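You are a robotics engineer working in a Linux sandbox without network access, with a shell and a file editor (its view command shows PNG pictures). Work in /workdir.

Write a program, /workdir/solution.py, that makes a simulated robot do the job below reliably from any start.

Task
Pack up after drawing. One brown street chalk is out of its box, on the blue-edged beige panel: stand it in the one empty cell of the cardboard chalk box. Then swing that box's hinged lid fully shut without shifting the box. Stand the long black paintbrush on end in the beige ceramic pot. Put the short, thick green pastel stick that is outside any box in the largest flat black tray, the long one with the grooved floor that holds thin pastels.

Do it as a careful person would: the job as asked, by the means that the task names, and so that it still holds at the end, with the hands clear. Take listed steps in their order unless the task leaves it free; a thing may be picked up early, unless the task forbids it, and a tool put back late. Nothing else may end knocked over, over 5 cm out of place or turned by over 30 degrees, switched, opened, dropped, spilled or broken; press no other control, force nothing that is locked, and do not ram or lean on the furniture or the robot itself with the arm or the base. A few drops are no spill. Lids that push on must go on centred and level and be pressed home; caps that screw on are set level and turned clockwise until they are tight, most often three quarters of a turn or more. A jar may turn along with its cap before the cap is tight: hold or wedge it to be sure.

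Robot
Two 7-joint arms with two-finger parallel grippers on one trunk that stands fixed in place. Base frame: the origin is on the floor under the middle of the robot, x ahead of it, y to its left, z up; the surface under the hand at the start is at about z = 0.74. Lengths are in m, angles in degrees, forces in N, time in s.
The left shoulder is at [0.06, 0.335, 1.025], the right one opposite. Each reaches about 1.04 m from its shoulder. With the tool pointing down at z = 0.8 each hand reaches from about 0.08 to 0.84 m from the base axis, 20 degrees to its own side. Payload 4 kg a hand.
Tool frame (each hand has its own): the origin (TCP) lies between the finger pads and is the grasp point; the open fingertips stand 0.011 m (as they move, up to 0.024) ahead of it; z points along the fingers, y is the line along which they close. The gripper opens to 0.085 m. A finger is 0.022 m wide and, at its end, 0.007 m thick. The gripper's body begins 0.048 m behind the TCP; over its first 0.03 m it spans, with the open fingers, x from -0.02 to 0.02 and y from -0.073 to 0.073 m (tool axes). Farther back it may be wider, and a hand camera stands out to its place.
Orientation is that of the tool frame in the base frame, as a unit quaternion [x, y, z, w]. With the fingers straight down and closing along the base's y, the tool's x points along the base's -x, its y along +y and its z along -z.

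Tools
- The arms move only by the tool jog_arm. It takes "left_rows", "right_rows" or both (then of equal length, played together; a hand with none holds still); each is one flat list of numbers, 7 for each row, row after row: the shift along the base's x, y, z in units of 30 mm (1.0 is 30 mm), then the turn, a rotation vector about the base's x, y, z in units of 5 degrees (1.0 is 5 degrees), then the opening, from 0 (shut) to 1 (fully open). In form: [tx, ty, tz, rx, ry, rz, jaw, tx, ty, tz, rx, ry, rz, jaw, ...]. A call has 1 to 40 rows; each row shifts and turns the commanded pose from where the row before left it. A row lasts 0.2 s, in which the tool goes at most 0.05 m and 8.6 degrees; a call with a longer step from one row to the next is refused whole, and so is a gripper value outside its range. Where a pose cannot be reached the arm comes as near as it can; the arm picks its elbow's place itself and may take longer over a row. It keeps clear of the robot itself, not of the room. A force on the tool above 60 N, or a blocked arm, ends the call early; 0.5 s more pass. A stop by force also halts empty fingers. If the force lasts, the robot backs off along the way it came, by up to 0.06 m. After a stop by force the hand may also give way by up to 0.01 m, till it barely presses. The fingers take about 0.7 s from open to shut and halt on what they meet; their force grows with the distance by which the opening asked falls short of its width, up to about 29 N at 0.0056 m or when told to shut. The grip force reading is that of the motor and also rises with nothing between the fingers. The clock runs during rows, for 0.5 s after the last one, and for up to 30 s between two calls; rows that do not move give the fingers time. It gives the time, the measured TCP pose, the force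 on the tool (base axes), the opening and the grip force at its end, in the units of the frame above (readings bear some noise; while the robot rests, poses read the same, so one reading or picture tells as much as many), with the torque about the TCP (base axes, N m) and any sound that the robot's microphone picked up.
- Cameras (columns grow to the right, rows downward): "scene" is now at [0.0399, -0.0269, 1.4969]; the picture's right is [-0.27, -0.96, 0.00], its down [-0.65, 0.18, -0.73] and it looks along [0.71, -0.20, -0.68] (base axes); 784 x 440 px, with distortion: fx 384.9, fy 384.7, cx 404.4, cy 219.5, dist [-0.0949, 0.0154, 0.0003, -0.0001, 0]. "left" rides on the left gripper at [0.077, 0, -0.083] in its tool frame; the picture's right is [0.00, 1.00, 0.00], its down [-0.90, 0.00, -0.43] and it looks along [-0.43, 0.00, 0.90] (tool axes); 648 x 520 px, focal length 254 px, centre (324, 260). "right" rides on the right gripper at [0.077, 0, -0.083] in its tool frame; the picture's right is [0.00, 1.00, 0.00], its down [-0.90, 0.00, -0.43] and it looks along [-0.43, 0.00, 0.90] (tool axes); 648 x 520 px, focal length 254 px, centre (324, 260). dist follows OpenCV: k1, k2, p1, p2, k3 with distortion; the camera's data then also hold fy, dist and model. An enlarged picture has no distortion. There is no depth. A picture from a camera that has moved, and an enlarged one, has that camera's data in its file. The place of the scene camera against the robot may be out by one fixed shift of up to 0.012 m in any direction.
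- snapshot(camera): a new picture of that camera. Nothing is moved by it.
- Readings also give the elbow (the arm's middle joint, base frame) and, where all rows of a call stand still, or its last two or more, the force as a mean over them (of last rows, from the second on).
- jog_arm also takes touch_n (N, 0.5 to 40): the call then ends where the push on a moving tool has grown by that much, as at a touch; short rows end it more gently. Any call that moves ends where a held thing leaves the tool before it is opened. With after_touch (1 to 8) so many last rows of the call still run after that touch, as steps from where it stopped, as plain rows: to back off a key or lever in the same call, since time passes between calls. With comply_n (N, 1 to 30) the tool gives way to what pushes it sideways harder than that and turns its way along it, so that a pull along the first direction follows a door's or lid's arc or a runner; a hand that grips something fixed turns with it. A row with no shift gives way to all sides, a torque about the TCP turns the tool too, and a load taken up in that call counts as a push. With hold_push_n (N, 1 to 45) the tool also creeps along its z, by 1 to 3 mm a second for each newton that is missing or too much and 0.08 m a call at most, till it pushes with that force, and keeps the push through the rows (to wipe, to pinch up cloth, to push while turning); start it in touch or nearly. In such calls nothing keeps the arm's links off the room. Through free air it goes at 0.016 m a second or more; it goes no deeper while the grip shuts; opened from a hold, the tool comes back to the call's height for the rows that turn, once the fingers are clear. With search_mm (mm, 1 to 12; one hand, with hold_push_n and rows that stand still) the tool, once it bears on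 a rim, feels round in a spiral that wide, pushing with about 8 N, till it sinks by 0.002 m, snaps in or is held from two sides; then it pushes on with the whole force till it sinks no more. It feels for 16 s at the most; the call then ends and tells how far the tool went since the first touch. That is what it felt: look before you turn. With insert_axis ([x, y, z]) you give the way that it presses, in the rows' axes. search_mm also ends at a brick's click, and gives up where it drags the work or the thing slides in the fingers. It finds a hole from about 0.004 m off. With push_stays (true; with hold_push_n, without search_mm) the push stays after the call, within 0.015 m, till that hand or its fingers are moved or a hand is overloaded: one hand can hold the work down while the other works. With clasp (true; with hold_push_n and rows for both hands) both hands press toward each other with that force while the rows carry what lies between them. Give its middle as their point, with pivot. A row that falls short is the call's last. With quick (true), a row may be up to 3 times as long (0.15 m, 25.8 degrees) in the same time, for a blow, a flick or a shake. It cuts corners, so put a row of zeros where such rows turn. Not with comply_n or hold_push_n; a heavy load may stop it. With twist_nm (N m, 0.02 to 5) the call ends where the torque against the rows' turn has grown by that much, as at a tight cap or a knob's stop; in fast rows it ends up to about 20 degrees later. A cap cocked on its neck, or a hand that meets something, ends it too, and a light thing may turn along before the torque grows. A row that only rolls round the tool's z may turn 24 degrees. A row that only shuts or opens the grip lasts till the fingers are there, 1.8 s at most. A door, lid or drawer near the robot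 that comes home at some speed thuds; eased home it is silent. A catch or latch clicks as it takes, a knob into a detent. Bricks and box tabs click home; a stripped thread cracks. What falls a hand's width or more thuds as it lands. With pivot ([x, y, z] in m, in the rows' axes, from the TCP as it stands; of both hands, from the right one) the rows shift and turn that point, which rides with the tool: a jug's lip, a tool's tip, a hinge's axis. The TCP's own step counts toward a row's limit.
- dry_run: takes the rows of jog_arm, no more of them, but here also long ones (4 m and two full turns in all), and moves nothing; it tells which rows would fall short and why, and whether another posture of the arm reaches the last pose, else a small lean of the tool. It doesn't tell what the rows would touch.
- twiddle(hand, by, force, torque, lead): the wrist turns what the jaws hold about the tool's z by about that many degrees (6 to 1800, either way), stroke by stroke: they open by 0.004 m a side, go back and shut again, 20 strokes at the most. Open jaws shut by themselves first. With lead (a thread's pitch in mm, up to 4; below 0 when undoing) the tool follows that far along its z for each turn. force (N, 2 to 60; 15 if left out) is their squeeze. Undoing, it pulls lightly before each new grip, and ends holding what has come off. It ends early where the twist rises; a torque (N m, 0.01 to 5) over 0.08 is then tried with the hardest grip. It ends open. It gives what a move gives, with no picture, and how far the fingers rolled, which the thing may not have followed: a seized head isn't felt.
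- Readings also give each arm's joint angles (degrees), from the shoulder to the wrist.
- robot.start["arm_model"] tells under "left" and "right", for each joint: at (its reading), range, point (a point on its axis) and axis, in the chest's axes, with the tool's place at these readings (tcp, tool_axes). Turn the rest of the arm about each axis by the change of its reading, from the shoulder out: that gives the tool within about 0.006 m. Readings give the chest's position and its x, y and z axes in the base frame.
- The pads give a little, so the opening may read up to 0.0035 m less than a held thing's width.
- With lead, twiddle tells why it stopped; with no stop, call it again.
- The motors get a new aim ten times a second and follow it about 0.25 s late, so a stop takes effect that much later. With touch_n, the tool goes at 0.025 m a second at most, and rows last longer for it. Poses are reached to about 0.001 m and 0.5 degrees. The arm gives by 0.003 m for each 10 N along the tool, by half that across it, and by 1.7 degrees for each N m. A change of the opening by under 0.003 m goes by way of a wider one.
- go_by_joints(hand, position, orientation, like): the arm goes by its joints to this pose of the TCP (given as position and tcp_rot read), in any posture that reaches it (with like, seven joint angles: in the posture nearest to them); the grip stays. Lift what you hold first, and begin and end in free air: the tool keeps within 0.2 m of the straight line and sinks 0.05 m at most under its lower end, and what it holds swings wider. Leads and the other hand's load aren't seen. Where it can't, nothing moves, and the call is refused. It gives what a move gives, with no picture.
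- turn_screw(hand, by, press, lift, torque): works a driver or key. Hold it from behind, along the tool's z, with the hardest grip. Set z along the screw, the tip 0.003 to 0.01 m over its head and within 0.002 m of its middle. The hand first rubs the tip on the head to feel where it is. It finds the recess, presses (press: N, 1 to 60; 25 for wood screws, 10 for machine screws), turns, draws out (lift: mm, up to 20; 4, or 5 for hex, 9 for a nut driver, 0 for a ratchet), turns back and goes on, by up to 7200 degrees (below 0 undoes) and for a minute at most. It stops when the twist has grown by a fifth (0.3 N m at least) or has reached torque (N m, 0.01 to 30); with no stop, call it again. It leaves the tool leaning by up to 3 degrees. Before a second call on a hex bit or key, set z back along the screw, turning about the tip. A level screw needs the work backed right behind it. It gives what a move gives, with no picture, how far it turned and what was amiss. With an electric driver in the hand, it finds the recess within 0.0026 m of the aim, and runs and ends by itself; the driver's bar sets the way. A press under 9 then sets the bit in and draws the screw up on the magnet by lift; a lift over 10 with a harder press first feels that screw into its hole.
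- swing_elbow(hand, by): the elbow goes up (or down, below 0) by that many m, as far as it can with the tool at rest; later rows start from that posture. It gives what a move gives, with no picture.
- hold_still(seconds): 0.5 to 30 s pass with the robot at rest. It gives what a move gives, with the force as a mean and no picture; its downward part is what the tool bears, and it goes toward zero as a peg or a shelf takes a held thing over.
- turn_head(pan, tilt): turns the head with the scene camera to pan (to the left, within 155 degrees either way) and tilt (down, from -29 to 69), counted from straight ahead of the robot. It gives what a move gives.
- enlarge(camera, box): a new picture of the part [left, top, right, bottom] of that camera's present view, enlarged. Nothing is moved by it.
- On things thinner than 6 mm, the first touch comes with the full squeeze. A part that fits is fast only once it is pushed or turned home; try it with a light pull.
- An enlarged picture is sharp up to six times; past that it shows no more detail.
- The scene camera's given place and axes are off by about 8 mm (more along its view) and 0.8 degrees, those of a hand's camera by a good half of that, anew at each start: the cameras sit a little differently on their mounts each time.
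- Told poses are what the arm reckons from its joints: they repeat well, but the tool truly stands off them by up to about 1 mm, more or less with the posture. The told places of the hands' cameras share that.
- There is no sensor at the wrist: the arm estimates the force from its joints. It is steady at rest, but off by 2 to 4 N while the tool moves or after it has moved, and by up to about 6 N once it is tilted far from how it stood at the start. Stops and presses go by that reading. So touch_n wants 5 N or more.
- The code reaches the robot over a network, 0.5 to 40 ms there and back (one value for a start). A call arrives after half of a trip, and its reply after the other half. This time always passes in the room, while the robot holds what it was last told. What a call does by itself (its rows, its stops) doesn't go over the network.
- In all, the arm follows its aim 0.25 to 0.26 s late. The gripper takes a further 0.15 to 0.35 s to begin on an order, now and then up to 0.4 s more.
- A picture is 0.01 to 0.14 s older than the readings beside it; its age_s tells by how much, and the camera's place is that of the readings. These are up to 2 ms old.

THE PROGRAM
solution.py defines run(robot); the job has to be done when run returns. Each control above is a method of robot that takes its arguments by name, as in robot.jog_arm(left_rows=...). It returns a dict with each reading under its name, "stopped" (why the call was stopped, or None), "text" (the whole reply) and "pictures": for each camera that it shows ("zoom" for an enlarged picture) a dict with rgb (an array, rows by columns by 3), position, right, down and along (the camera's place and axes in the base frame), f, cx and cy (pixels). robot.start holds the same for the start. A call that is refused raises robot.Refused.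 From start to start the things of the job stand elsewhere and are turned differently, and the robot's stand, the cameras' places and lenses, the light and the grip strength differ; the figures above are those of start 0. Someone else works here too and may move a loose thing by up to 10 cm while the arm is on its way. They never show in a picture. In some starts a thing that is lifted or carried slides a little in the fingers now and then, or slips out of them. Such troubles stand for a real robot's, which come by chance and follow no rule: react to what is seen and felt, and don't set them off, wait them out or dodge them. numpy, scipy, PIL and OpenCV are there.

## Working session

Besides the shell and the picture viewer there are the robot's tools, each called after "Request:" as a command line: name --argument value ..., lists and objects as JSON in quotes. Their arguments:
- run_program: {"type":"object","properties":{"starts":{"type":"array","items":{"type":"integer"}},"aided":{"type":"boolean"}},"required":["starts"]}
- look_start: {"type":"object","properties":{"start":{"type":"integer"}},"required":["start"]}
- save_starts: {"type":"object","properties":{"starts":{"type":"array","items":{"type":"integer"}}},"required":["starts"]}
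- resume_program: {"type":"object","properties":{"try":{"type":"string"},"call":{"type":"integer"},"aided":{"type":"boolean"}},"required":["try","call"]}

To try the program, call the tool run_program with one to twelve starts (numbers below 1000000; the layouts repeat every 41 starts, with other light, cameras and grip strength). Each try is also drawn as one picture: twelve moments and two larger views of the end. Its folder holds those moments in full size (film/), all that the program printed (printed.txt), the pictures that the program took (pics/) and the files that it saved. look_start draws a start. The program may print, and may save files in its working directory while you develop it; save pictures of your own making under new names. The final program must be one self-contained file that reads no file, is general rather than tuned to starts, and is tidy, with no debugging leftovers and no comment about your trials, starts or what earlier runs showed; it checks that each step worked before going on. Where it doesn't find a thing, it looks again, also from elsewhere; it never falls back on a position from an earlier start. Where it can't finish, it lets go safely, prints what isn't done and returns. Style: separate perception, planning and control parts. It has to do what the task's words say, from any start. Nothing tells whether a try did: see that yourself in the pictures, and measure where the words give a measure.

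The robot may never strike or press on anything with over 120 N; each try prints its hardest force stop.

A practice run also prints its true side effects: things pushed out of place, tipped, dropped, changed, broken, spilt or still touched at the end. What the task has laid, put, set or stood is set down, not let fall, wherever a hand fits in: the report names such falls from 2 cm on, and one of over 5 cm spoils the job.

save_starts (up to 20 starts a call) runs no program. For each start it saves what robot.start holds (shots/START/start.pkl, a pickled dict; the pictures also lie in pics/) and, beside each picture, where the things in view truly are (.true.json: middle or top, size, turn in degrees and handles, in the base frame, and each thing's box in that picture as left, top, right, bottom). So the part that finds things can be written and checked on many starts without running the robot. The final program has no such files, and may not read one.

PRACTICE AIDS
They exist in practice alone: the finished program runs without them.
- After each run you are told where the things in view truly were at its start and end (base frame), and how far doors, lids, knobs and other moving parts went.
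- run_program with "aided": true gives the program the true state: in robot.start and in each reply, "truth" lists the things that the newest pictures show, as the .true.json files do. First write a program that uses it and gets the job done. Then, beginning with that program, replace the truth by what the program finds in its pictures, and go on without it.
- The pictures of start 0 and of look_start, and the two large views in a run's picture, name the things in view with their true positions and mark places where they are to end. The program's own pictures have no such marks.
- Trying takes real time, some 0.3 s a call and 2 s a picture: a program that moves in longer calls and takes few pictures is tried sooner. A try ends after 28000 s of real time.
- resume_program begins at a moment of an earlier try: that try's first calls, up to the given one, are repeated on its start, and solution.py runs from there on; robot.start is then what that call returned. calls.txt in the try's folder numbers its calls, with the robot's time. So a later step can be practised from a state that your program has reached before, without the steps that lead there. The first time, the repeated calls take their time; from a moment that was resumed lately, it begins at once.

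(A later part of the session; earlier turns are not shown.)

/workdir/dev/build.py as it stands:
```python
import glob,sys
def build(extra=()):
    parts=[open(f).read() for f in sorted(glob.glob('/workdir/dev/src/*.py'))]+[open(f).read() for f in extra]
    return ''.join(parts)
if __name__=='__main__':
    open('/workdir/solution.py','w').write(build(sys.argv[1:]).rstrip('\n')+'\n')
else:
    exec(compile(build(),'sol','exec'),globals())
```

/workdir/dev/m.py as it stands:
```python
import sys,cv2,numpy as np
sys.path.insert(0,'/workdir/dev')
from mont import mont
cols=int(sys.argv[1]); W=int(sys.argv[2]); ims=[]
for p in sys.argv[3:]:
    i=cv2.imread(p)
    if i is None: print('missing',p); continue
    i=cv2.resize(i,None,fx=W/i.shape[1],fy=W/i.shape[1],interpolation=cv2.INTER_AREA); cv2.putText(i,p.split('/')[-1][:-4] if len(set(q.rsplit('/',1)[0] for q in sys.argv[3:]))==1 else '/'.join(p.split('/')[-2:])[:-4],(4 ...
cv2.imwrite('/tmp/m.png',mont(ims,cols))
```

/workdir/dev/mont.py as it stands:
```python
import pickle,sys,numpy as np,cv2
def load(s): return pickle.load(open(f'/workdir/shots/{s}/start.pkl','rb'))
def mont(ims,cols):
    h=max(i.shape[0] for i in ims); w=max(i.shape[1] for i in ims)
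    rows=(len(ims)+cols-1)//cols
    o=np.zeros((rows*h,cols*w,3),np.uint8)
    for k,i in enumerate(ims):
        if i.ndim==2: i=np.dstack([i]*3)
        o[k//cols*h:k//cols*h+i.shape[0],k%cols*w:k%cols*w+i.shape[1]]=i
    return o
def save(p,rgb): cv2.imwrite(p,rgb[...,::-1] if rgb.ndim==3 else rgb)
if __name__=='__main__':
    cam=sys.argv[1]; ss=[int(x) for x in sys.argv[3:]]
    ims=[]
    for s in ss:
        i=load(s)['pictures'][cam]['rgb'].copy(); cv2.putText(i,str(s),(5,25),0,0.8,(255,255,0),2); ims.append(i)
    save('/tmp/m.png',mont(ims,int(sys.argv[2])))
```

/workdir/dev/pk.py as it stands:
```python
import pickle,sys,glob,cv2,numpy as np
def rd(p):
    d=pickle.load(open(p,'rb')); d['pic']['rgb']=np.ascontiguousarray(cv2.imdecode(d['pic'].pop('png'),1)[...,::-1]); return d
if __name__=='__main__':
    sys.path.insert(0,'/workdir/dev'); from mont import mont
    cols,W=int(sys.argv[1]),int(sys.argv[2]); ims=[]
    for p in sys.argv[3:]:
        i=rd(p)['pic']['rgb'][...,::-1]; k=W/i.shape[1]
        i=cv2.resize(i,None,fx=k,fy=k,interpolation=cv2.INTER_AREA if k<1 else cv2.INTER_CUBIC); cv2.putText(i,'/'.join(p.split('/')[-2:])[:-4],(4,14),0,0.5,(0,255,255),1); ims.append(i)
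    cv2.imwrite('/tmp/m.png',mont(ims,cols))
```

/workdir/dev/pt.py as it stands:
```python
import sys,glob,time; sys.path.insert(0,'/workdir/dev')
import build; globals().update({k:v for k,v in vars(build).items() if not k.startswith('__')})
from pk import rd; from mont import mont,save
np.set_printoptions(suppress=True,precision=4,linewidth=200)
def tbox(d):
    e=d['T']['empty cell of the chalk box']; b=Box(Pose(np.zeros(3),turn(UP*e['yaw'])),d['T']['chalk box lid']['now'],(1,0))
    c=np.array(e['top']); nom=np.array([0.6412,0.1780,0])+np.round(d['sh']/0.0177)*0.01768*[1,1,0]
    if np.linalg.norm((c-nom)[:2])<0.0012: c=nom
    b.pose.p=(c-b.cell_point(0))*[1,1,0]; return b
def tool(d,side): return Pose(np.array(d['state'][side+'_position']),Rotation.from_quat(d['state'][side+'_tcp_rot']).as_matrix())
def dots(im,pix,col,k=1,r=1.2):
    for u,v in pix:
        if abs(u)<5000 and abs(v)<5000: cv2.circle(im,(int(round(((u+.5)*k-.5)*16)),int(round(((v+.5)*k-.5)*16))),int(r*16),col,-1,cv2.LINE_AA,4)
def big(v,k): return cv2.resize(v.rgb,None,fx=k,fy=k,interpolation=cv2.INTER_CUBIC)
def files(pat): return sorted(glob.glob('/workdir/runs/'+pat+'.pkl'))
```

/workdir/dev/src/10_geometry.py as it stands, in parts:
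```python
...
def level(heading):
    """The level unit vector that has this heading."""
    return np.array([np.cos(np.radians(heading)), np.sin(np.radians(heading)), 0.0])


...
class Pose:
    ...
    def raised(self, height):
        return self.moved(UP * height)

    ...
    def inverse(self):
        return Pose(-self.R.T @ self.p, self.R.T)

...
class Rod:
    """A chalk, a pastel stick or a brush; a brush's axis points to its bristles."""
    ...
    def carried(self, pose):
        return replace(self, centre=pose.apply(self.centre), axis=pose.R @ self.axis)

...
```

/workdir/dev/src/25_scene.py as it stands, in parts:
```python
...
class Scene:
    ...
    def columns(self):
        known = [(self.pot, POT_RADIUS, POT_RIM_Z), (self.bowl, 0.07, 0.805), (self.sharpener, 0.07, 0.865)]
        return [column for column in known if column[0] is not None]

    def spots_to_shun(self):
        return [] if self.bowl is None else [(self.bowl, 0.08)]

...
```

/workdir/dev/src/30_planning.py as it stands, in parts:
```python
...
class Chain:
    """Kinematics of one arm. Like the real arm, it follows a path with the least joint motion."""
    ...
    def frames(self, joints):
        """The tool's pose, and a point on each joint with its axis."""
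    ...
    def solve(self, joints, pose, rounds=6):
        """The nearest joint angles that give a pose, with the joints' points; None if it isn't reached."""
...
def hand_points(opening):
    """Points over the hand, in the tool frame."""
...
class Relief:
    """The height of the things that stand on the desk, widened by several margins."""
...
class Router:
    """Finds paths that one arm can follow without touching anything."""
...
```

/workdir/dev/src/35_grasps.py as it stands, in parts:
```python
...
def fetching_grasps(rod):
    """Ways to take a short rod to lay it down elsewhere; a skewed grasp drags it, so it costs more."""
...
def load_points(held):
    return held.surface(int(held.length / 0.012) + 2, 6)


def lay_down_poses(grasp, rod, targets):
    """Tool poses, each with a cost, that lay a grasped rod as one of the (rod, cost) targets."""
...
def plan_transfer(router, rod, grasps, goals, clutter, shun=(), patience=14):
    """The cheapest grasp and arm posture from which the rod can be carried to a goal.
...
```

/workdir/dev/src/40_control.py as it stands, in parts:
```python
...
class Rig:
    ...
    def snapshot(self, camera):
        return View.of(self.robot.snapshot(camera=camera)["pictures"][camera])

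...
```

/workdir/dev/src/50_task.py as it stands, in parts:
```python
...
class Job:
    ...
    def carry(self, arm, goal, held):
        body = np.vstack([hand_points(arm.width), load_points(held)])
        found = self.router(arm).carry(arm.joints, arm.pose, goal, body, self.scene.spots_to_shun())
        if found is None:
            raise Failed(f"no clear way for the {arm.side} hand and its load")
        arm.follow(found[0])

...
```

View /workdir/start0/pics/000_scene.png

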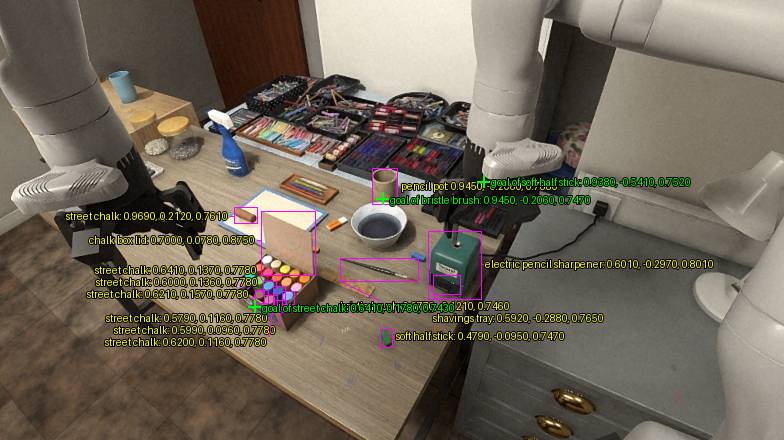

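```bash
cd /workdir/dev; cat plantest.py; cat > /tmp/t.py <<'E'
from pt import *
from mont import load
d=rd(files('013_start1/43*')[0]); st=load(1)
chest=Pose(np.array(st['chest position']),np.array(st['chest axes']).T)
ch=Chain(st['arm_model']['right'],chest)
j=np.array(d['state']['right_joint angles']); print(j, d['state']['right_elbow'], ch.frames(j)[1])
print(ch.limits)
E
PYTHONPATH=. python3 /tmp/t.py; python3 m.py 2 784 ../runs/013_start1/film/1[01]*.png
```

```text
import sys,time; sys.path.insert(0,'/workdir/dev')
import build; globals().update({k:v for k,v in vars(build).items() if not k.startswith('__')})
from tab import truth; from mont import load
np.set_printoptions(suppress=True,precision=3,linewidth=200)
def world(s):
    T=truth(s); sh=np.array(T['chalk box lid']['pivot'])-[0.691,0.0865,0.816]; sh[2]=0
    box=Box(Pose(np.array([0.6505,0.1275,0])+sh,turn(UP*-135)),101,(1,0))
    pot=np.array(T['pencil pot']['centre']); bowl=np.array([0.83,-0.19,0])+sh
    cols=[(pot,0.037,0.835),(bowl,0.07,0.805),(np.array([0.601,-0.297,0])+sh,0.07,0.862)]
    rod=lambda n,L,r:Rod(np.array(T[n]['centre']),level(T[n]['yaw']),L,r)
    return box,pot,bowl,cols,sh,rod('street chalk',CHALK_LENGTH,CHALK_RADIUS),rod('bristle brush',.22,.006),rod('soft half stick',.038,.007)
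def show(n,t,t0): print('  ',n,t and (t.grasp.skew,t.grasp.dip,t.grasp.camera_up,t.grasp.station,t.entry_joints.round(),t.goal.p,t.goal.R[:,2]),round(time.time()-t0,1))
if __name__=='__main__':
  for s in map(int,sys.argv[1:]):
    d=load(s); chest=Pose(np.array(d['chest position']),np.array(d['chest axes']).T)
    L,R=(Chain(d['arm_model'][h],chest) for h in('left','right'))
    box,pot,bowl,cols,sh,chalk,brush,stick=world(s); chalk.centre[2]=0.7615
    rel=Relief(box,cols); print(s)
    tg=[(Rod(np.array([0.75,0.32,0.7525])+sh*[0,1,0],level(h),CHALK_LENGTH,CHALK_RADIUS),0) for h in(-30,)]
    t0=time.time(); t=plan_transfer(Router(L,rel),chalk,fetching_grasps(chalk),lambda g:lay_down_poses(g,chalk,tg),lambda p:0); show('fetch',t,t0)
    c=tg[0][0]
    t0=time.time(); t=plan_transfer(Router(L,rel),c,standing_grasps(),lambda g:[(chalk_over_cell(box,c.carried(g.pose(c).inverse()),0.012),0)],lambda p:0); show('stand',t,t0)
    box.lid_angle=0; rel=Relief(box,cols)
    t0=time.time(); t=plan_transfer(Router(R,rel),brush,brush_grasps(),lambda g:[(brush_in_pot(pot,brush.carried(g.pose(brush).inverse()),h,0.11),abs(h)/40) for h in(0,-15,15)],lambda p:0,[(bowl,0.08)]); show('brush',t,t0)
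    tg=[(Rod(np.array([0.82,-0.425,0.759])+sh,level(-45+h),.038,.007),abs(h)/20) for h in(0,20,-20,90)]
    t0=time.time(); t=plan_transfer(Router(R,rel),stick,fetching_grasps(stick),lambda g:lay_down_poses(g,stick,tg),lambda p:0,[(bowl,0.08)]); show('stick',t,t0)Traceback (most recent call last):
  File "/tmp/t.py", line 1, in <module>
    from pt import *
  File "/workdir/dev/pt.py", line 2, in <module>
    import build; globals().update({k:v for k,v in vars(build).items() if not k.startswith('__')})
    ^^^^^^^^^^^^
  File "/workdir/dev/build.py", line 8, in <module>
    exec(compile(build(),'sol','exec'),globals())
    ~~~~^^^^^^^^^^^^^^^^^^^^^^^^^^^^^^^^^^^^^^^^^
  File "sol", line 10, in <module>
ModuleNotFoundError: No module named 'cv2'
```

View /tmp/m.png

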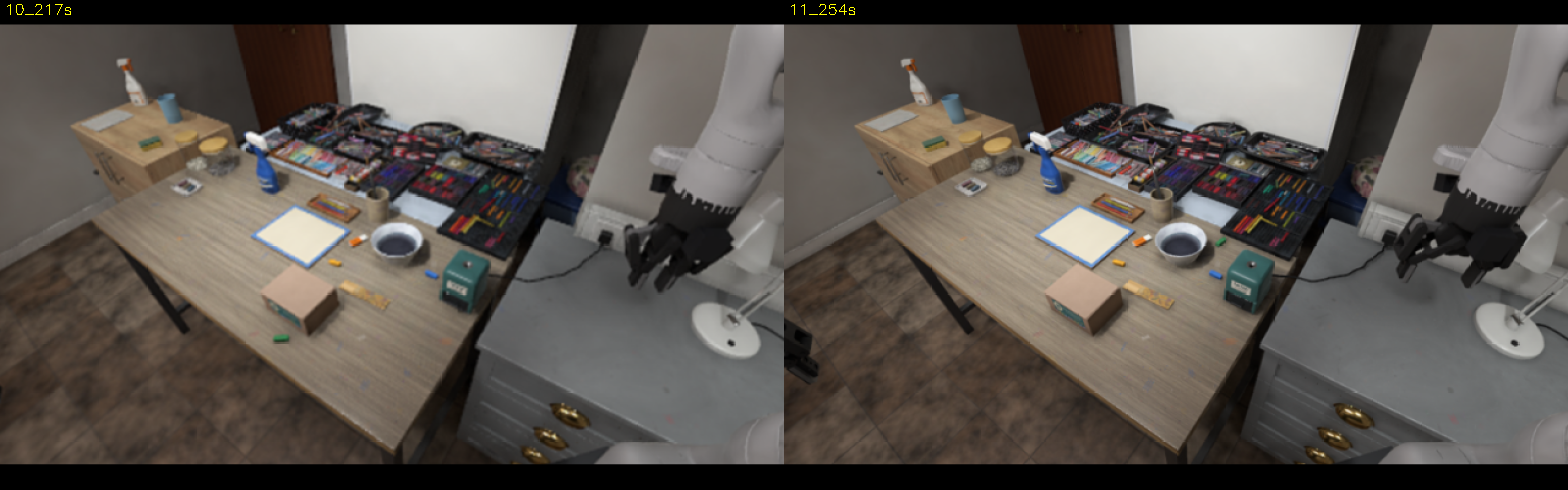

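```bash
cd /workdir/dev; echo $PYTHONPATH; cat > t.py <<'E'
from pt import *
from mont import load
d=rd(files('013_start1/43*')[0]); st=load(1)
chest=Pose(np.array(st['chest position']),np.array(st['chest axes']).T)
ch=Chain(st['arm_model']['right'],chest)
j=np.array(d['state']['right_joint angles']); print(j, d['state']['right_elbow'], ch.frames(j)[1])
print(ch.limits)
pose=tool(d,'right')
box=tbox(d); box.lid_angle=0
sc=Scene(box,pot=np.array([0.986,-0.129,0.788]),bowl=np.array([0.83,-0.19,0.77]),sharpener=np.array([0.601,-0.297,0.8]))
rt=Router(ch,Relief(box,sc.columns()))
rod=Rod(np.array([0.559,0.181,0.747]),level(80),.038,.007)
rests=[(Rod(np.array([0.82,-0.425,0.759]),level(-45+h),.038,.007),abs(h)/20) for h in(0,20,-20)]
t=plan_transfer(rt,rod,fetching_grasps(rod),lambda g:lay_down_poses(g,rod,rests),lambda p:0,sc.spots_to_shun())
print(t.grasp,t.goal.p,t.goal.R[:,2])
held=rod.carried(pose.inverse())
f=rt.carry(j,pose,t.goal.raised(0.09),np.vstack([hand_points(0.038),load_points(held)]),sc.spots_to_shun())
for k,p in enumerate(f[0]):
    j,pts=ch.solve(j,p); print(k+1,p.p,j.round(),pts[3])
E
python3 t.py
```

```text
[  69.2   72.7    1.4   67.8 -102.1  -60.6   45.4] [0.2078, 0.0438, 1.1502] [[ 0.0601 -0.3301  0.8965]
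 [ 0.0651 -0.332   1.0249]
 [ 0.1424 -0.1465  1.0874]
 [ 0.2077  0.0437  1.1499]
 [ 0.2532  0.1682  0.9889]
 [ 0.2795  0.2304  0.9073]
 [ 0.4247  0.2051  0.8278]]
[[-175.  175.]
 [-126.  126.]
 [-175.  175.]
 [   2.  145.]
 [-175.  175.]
 [-117.  117.]
 [-175.  175.]]
Grasp(skew=270, dip=28, camera_up=True, station=0.0, cost=1.6025) [ 0.8121 -0.4329  0.774 ] [ 0.6243  0.6243 -0.4695]
1 [0.548  0.1833 0.7881] [  69.   70.    1.   69. -103.  -61.   47.] [0.206  0.0364 1.1716]
2 [0.548  0.1833 0.8159] [  69.   67.    1.   70. -103.  -62.   49.] [0.2044 0.0282 1.192 ]
3 [0.548  0.1833 0.8436] [  69.   64.    0.   71. -104.  -63.   52.] [0.2027 0.0194 1.2111]
4 [0.548  0.1833 0.8713] [  68.   61.   -0.   71. -105.  -64.   54.] [0.2008 0.0101 1.2289]
5 [0.548  0.1833 0.899 ] [  68.   58.   -1.   71. -106.  -65.   57.] [0.1987 0.0005 1.2454]
6 [0.5595 0.1565 0.899 ] [  66.   55.    0.   79. -102.  -59.   53.] [ 0.204  -0.0168  1.2662]
7 [0.571  0.1297 0.899 ] [ 64.  52.   2.  86. -97. -54.  50.] [ 0.2089 -0.0337  1.284 ]
8 [0.5825 0.1029 0.899 ] [ 62.  49.   3.  93. -91. -49.  45.] [ 0.2136 -0.05    1.299 ]
9 [0.5939 0.0761 0.899 ] [ 60.  47.   5.  98. -84. -45.  40.] [ 0.2191 -0.066   1.3114]
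10 [0.6054 0.0494 0.899 ] [ 57.  45.   6. 103. -75. -41.  34.] [ 0.2265 -0.0825  1.3217]
11 [0.6169 0.0226 0.899 ] [ 53.  43.   7. 108. -64. -38.  28.] [ 0.2374 -0.101   1.3302]
12 [ 0.6284 -0.0042  0.899 ] [ 48.  42.   6. 111. -53. -37.  22.] [ 0.252  -0.1234  1.3372]
13 [ 0.6399 -0.031   0.899 ] [ 42.  41.   4. 114. -41. -37.  16.] [ 0.2689 -0.1498  1.3427]
14 [ 0.6514 -0.0578  0.899 ] [ 35.  40.   2. 116. -30. -37.  12.] [ 0.286  -0.1796  1.3465]
15 [ 0.6628 -0.0846  0.899 ] [ 27.  40.  -0. 118. -20. -37.   9.] [ 0.3016 -0.2119  1.3486]
16 [ 0.6743 -0.1114  0.899 ] [ 19.  40.  -3. 118.  -9. -37.   6.] [ 0.315  -0.2462  1.3491]
17 [ 0.6858 -0.1382  0.899 ] [ 11.  40.  -6. 118.   1. -36.   4.] [ 0.3257 -0.2822  1.3478]
18 [ 0.6973 -0.165   0.899 ] [  3.  41.  -9. 116.  11. -35.   2.] [ 0.3335 -0.3197  1.3446]
19 [ 0.7088 -0.1917  0.899 ] [ -5.  42. -13. 114.  21. -33.  -1.] [ 0.3384 -0.3586  1.3393]
20 [ 0.7203 -0.2185  0.899 ] [-13.  44. -17. 111.  32. -30.  -4.] [ 0.3404 -0.3991  1.3311]
21 [ 0.7318 -0.2453  0.899 ] [-21.  46. -22. 107.  43. -27.  -8.] [ 0.3394 -0.4419  1.3192]
22 [ 0.7432 -0.2721  0.899 ] [-29.  49. -29. 103.  57. -23. -14.] [ 0.335  -0.4882  1.3016]
23 [ 0.7547 -0.2989  0.899 ] [-37.  54. -38.  98.  76. -17. -24.] [ 0.3266 -0.5396  1.2744]
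24 [ 0.7662 -0.3257  0.899 ] [-42.  58. -42.  92. 104. -16. -47.] [ 0.3209 -0.5704  1.2516]
25 [ 0.7777 -0.3525  0.899 ] [-40.  58. -35.  86. 113. -26. -57.] [ 0.3283 -0.5603  1.2533]
26 [ 0.7892 -0.3793  0.899 ] [-39.  59. -30.  79. 119. -35. -63.] [ 0.3364 -0.5596  1.2442]
27 [ 0.8007 -0.4061  0.899 ] [-38.  61. -26.  71. 123. -43. -67.] [ 0.3455 -0.563   1.2284]
28 [ 0.8121 -0.4329  0.899 ] [-38.  65. -24.  61. 127. -50. -71.] [ 0.3558 -0.5681  1.2066]
29 [ 0.8121 -0.4329  0.8815] [-38.  66. -24.  61. 127. -50. -69.] [ 0.3591 -0.5719  1.1959]
30 [ 0.8121 -0.4329  0.864 ] [-38.  68. -24.  61. 127. -49. -68.] [ 0.3625 -0.5755  1.1845]
```

```bash
cd /workdir; cat > solution.py <<'E'
import cv2
def run(robot):
    r=robot.hold_still(seconds=0.5)
    for k in ('right_position','right_joint angles','right_elbow'): print(k,r[k])
    robot.turn_head(pan=-60,tilt=35)
    cv2.imwrite('blk1.png',robot.snapshot(camera='scene')['pictures']['scene']['rgb'][...,::-1])
    robot.turn_head(pan=-90,tilt=35)
    cv2.imwrite('blk2.png',robot.snapshot(camera='scene')['pictures']['scene']['rgb'][...,::-1])
    robot.turn_head(pan=70,tilt=35)
    cv2.imwrite('blk3.png',robot.snapshot(camera='scene')['pictures']['scene']['rgb'][...,::-1])
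E
```

```text
(no output)
```

Request:
resume_program --try "013_start1" --call 114 --aided true

```text
start 1: the program ran to its end; ended at 250 s after 7 calls; force stops 0; side effects: lamp is still touched; green half stick is still touched; picture: runs/014_start1/film.png
truly, at the start (base frame, m): street chalk middle [0.969, 0.212, 0.761], turned -135.0 degrees; empty cell of the chalk box top [0.641, 0.178, 0.743], turned -135.0 degrees; chalk box lid middle [0.7, 0.078, 0.875], turned to 101.0 degrees (shut 0.0, open 112.0); bristle brush middle [0.679, -0.099, 0.746], turned -132.0 degrees; pencil pot middle [0.986, -0.129, 0.788], turned -78.0 degrees; soft half stick middle [0.559, 0.181, 0.747], turned 80.0 degrees; slotted pastel tray top [0.938, -0.541, 0.752], turned -135.0 degrees; street chalk middle [0.579, 0.116, 0.778], turned -149.0 degrees; street chalk middle [0.6, 0.137, 0.778], turned -149.0 degrees; street chalk middle [0.621, 0.157, 0.778], turned -149.0 degrees; street chalk middle [0.599, 0.096, 0.778], turned -149.0 degrees; street chalk middle [0.62, 0.117, 0.778], turned -149.0 degrees; electric pencil sharpener middle [0.601, -0.297, 0.801], turned -135.0 degrees; street chalk middle [0.641, 0.137, 0.778], turned -149.0 degrees; street chalk middle [0.619, 0.076, 0.778], turned -149.0 degrees; street chalk middle [0.662, 0.199, 0.778], turned -149.0 degrees
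truly, at the end (base frame, m): street chalk middle [0.64, 0.178, 0.778], turned -70.0 degrees; empty cell of the chalk box top [0.641, 0.178, 0.743], turned -135.0 degrees; chalk box lid middle [0.649, 0.129, 0.816], turned to -0.0 degrees (shut 0.0, open 112.0); bristle brush middle [1.013, -0.122, 0.84], turned 13.0 degrees; pencil pot middle [0.986, -0.129, 0.788], turned -78.0 degrees; soft half stick middle [0.775, -0.317, 0.891], turned 126.0 degrees; slotted pastel tray top [0.938, -0.541, 0.752], turned -135.0 degrees; electric pencil sharpener middle [0.601, -0.297, 0.801], turned -135.0 degrees; hard pastel middle [0.866, -0.387, 0.751], turned -45.0 degrees; hard pastel middle [0.779, -0.444, 0.751], turned -45.0 degrees; hard pastel middle [0.875, -0.379, 0.751], turned -45.0 degrees; soft half stick middle [0.686, -0.233, 0.747], turned -135.0 degrees; hard pastel middle [0.883, -0.372, 0.751], turned -45.0 degrees; hard pastel middle [0.864, -0.414, 0.756], turned 133.0 degrees; hard pastel middle [0.771, -0.451, 0.751], turned -45.0 degrees; hard pastel middle [0.874, -0.408, 0.757], turned 132.0 degrees
truly, parts that move: chalk box lid turns from 0 (shut) to 112 (open) degrees: 101 at the start, -0 to 101 on the way, -0 at the end; fixative spray trigger turns from 0 (shut) to 20 (open) degrees: -0 at the start, -0 to -0 on the way, -0 at the end
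right_position [0.7661, -0.3225, 0.9058]
right_joint angles [-51.0, 71.3, -68.7, 92.2, 66.7, 8.9, 5.7]
right_elbow [0.302, -0.644, 1.1652]
```

```bash
cd /workdir/dev; python3 m.py 2 784 ../runs/014_start1/blk*.png
```

```text
(no output)
```

View /tmp/m.png

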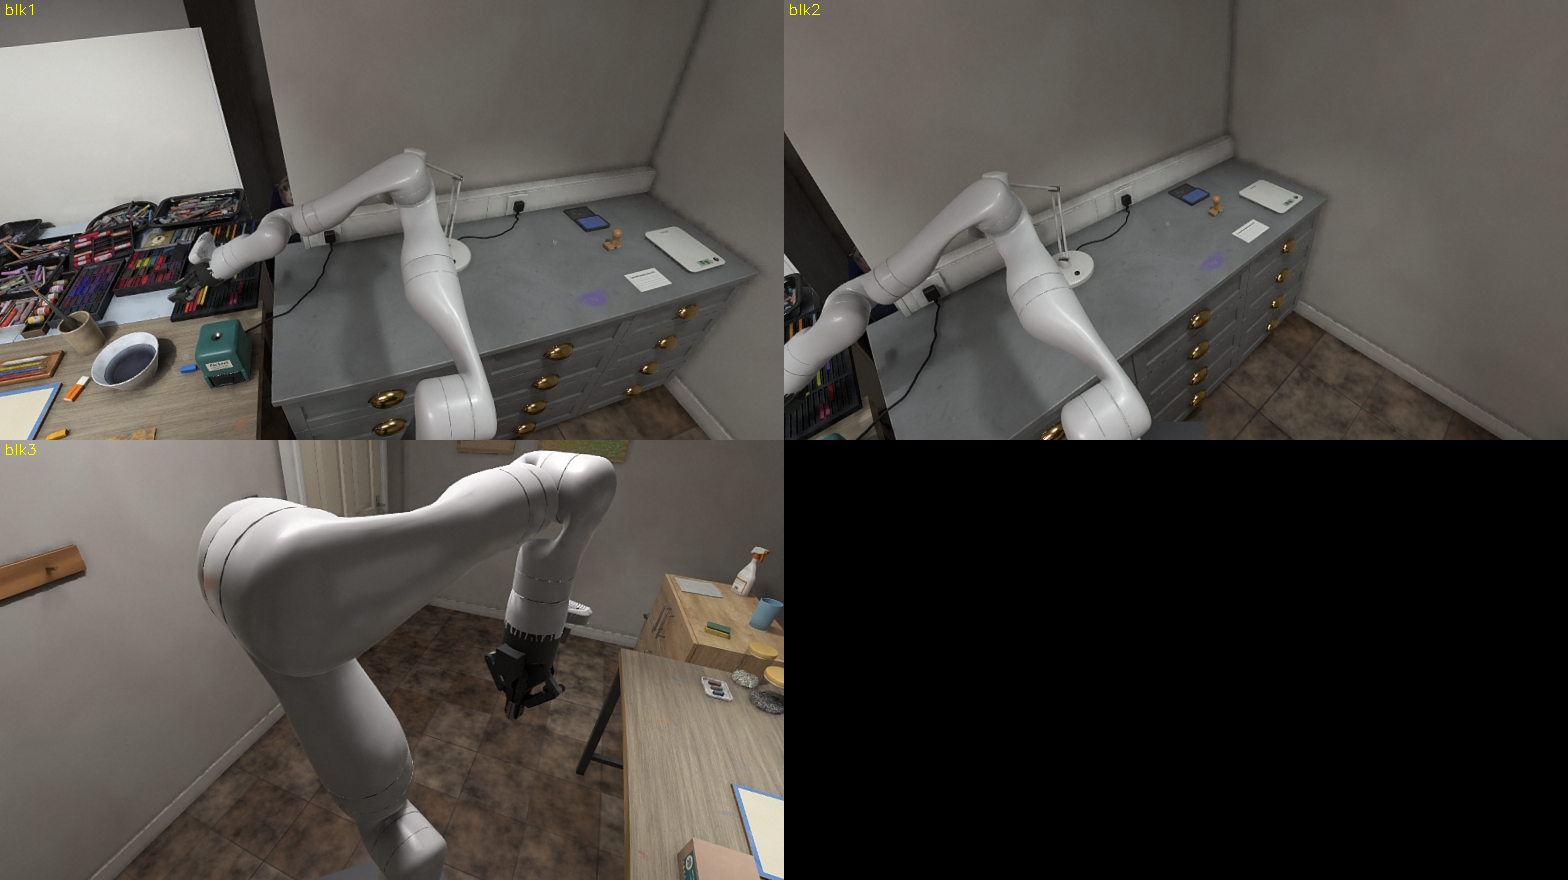

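```bash
cd /workdir/dev; python3 -c "
from pk import rd
import glob
for f in sorted(glob.glob('../runs/013_start4/0[3-9]*pkl')): d=rd(f); print(f,d['pic']['rgb'].shape,round(d['pic']['f']))
"; python3 pk.py 2 900 ../runs/013_start4/04*.pkl ../runs/013_start4/0[567]*.pkl
```

```text
../runs/013_start4/03_survey_scene.pkl (440, 784, 3) 375
../runs/013_start4/04_survey_sceneZ.pkl (443, 784, 3) 610
../runs/013_start4/05_tile_sceneZ.pkl (443, 784, 3) 1336
../runs/013_start4/06_tile_sceneZ.pkl (443, 784, 3) 1115
../runs/013_start4/07_tile_sceneZ.pkl (443, 784, 3) 1747
../runs/013_start4/08_box_left.pkl (520, 648, 3) 254
../runs/013_start4/09_box_leftZ.pkl (520, 648, 3) 502
```

View /tmp/m.png

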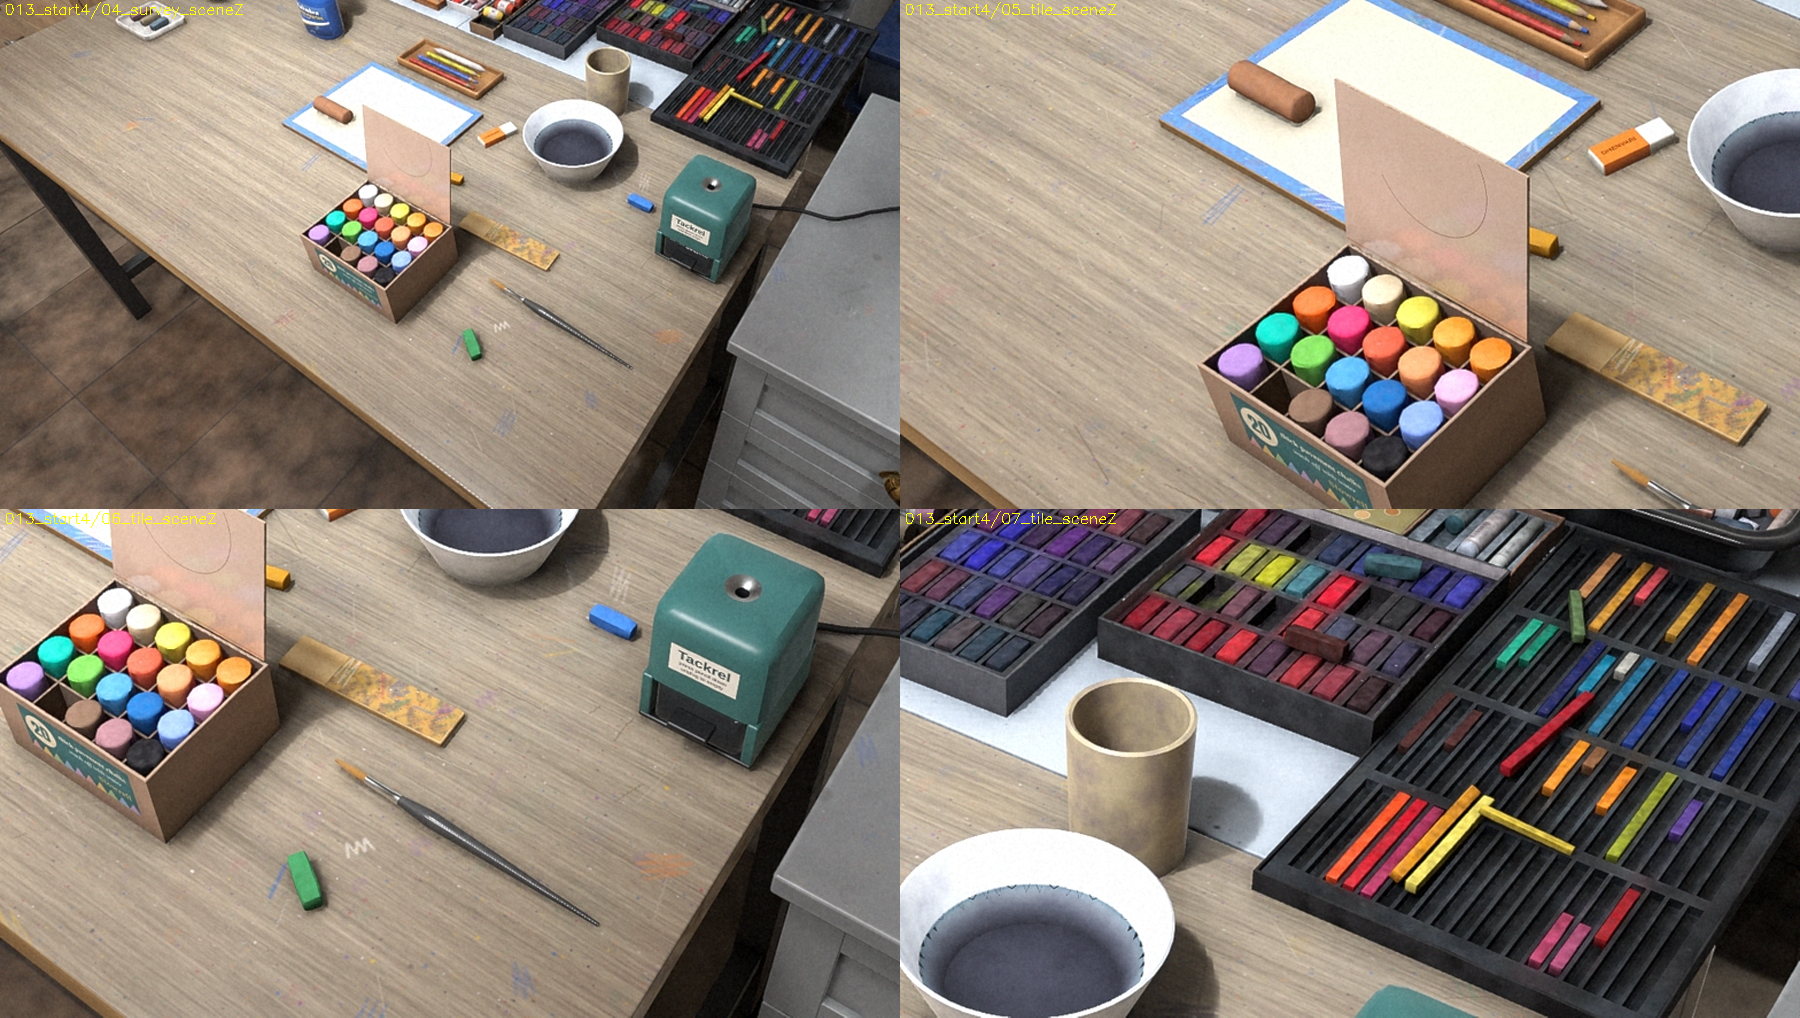

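```bash
cd /workdir/dev; R=../runs/013_start4; ls $R | tr '\n' ' '; python3 pk.py 4 450 $R/10*.pkl $R/11*.pkl $R/14*.pkl $R/16*.pkl $R/29*.pkl $R/30*.pkl $R/33*.pkl $R/35*.pkl $R/37*.pkl $R/43*.pkl $R/44*.pkl $R/46*.pkl
```

```text
00_start_scene.pkl 01_start_right.pkl 02_start_left.pkl 03_survey_scene.pkl 04_survey_sceneZ.pkl 05_tile_sceneZ.pkl 06_tile_sceneZ.pkl 07_tile_sceneZ.pkl 08_box_left.pkl 09_box_leftZ.pkl 10_rod_chalk_left.pkl 11_rod_chalk_left.pkl 12_at_chalk_left.pkl 13_over_rest_left.pkl 14_rod_chalk_left.pkl 15_rod_chalk_left.pkl 16_rod_chalk_left.pkl 17_at_chalk_left.pkl 18_lifted_left.pkl 19_hover_leftZ.pkl 20_hover_sceneZ.pkl 21_hover_leftZ.pkl 22_hover_sceneZ.pkl 23_inserted_left.pkl 24_box_left.pkl 25_box_leftZ.pkl 26_survey_sceneZ.pkl 27_lid_left.pkl 28_survey_sceneZ.pkl 29_rod_brush_right.pkl 30_rod_brush_right.pkl 31_rod_brush_right.pkl 32_rod_brush_right.pkl 33_at_brush_right.pkl 34_lifted_brush_right.pkl 35_pot_right.pkl 36_pot_sceneZ.pkl 37_pot_right.pkl 38_pot_sceneZ.pkl 39_brush_down_right.pkl 40_pot_right.pkl 41_pot_sceneZ.pkl 42_survey_sceneZ.pkl 43_rod_stick_right.pkl 44_rod_stick_right.pkl 45_at_stick_right.pkl 46_over_tray_right.pkl 47_over_rest_right.pkl 48_in_tray_right.pkl 49_survey_sceneZ.pkl calls.txt film film.png pics printed.txt solution.py 
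```

View /tmp/m.png

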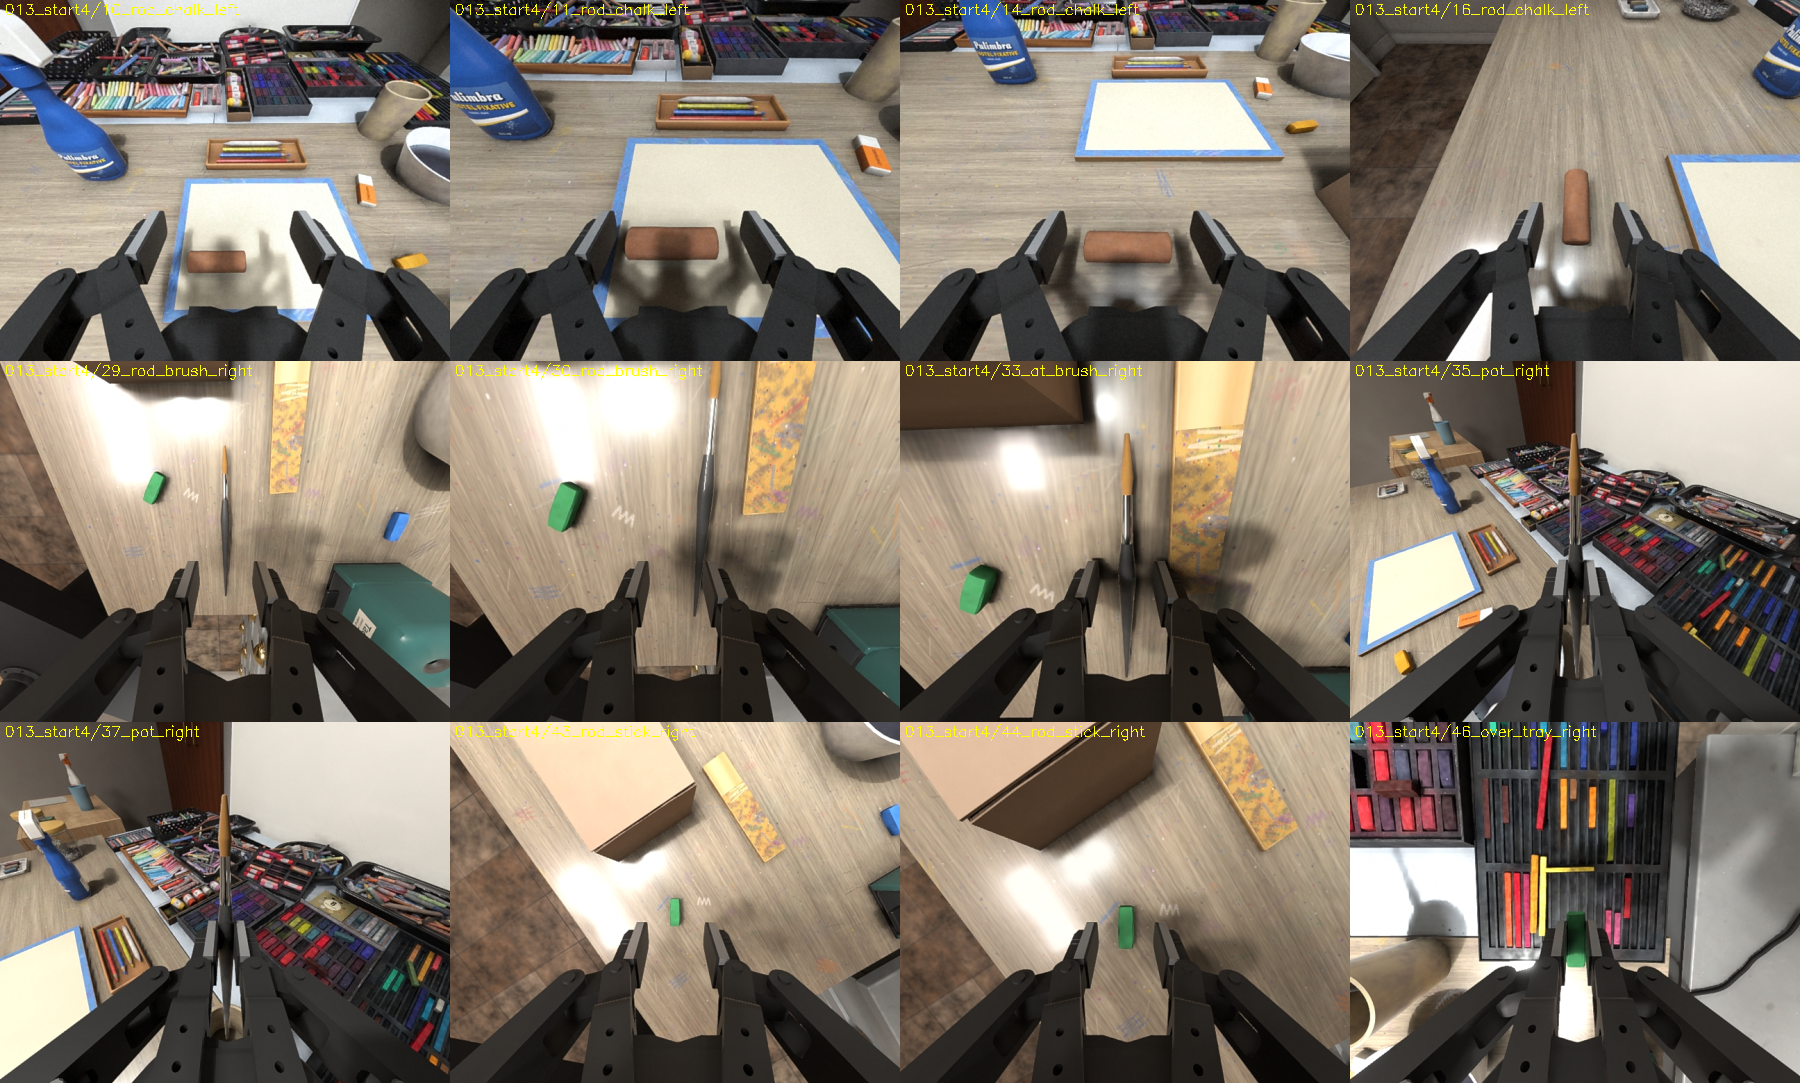

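```bash
cd /workdir/dev; python3 pk.py 4 450 $(for s in 1 3 4 5 6; do ls ../runs/013_start$s/*pot_sceneZ.pkl; done) ../runs/013_start4/37*.pkl
```

```text
(no output)
```

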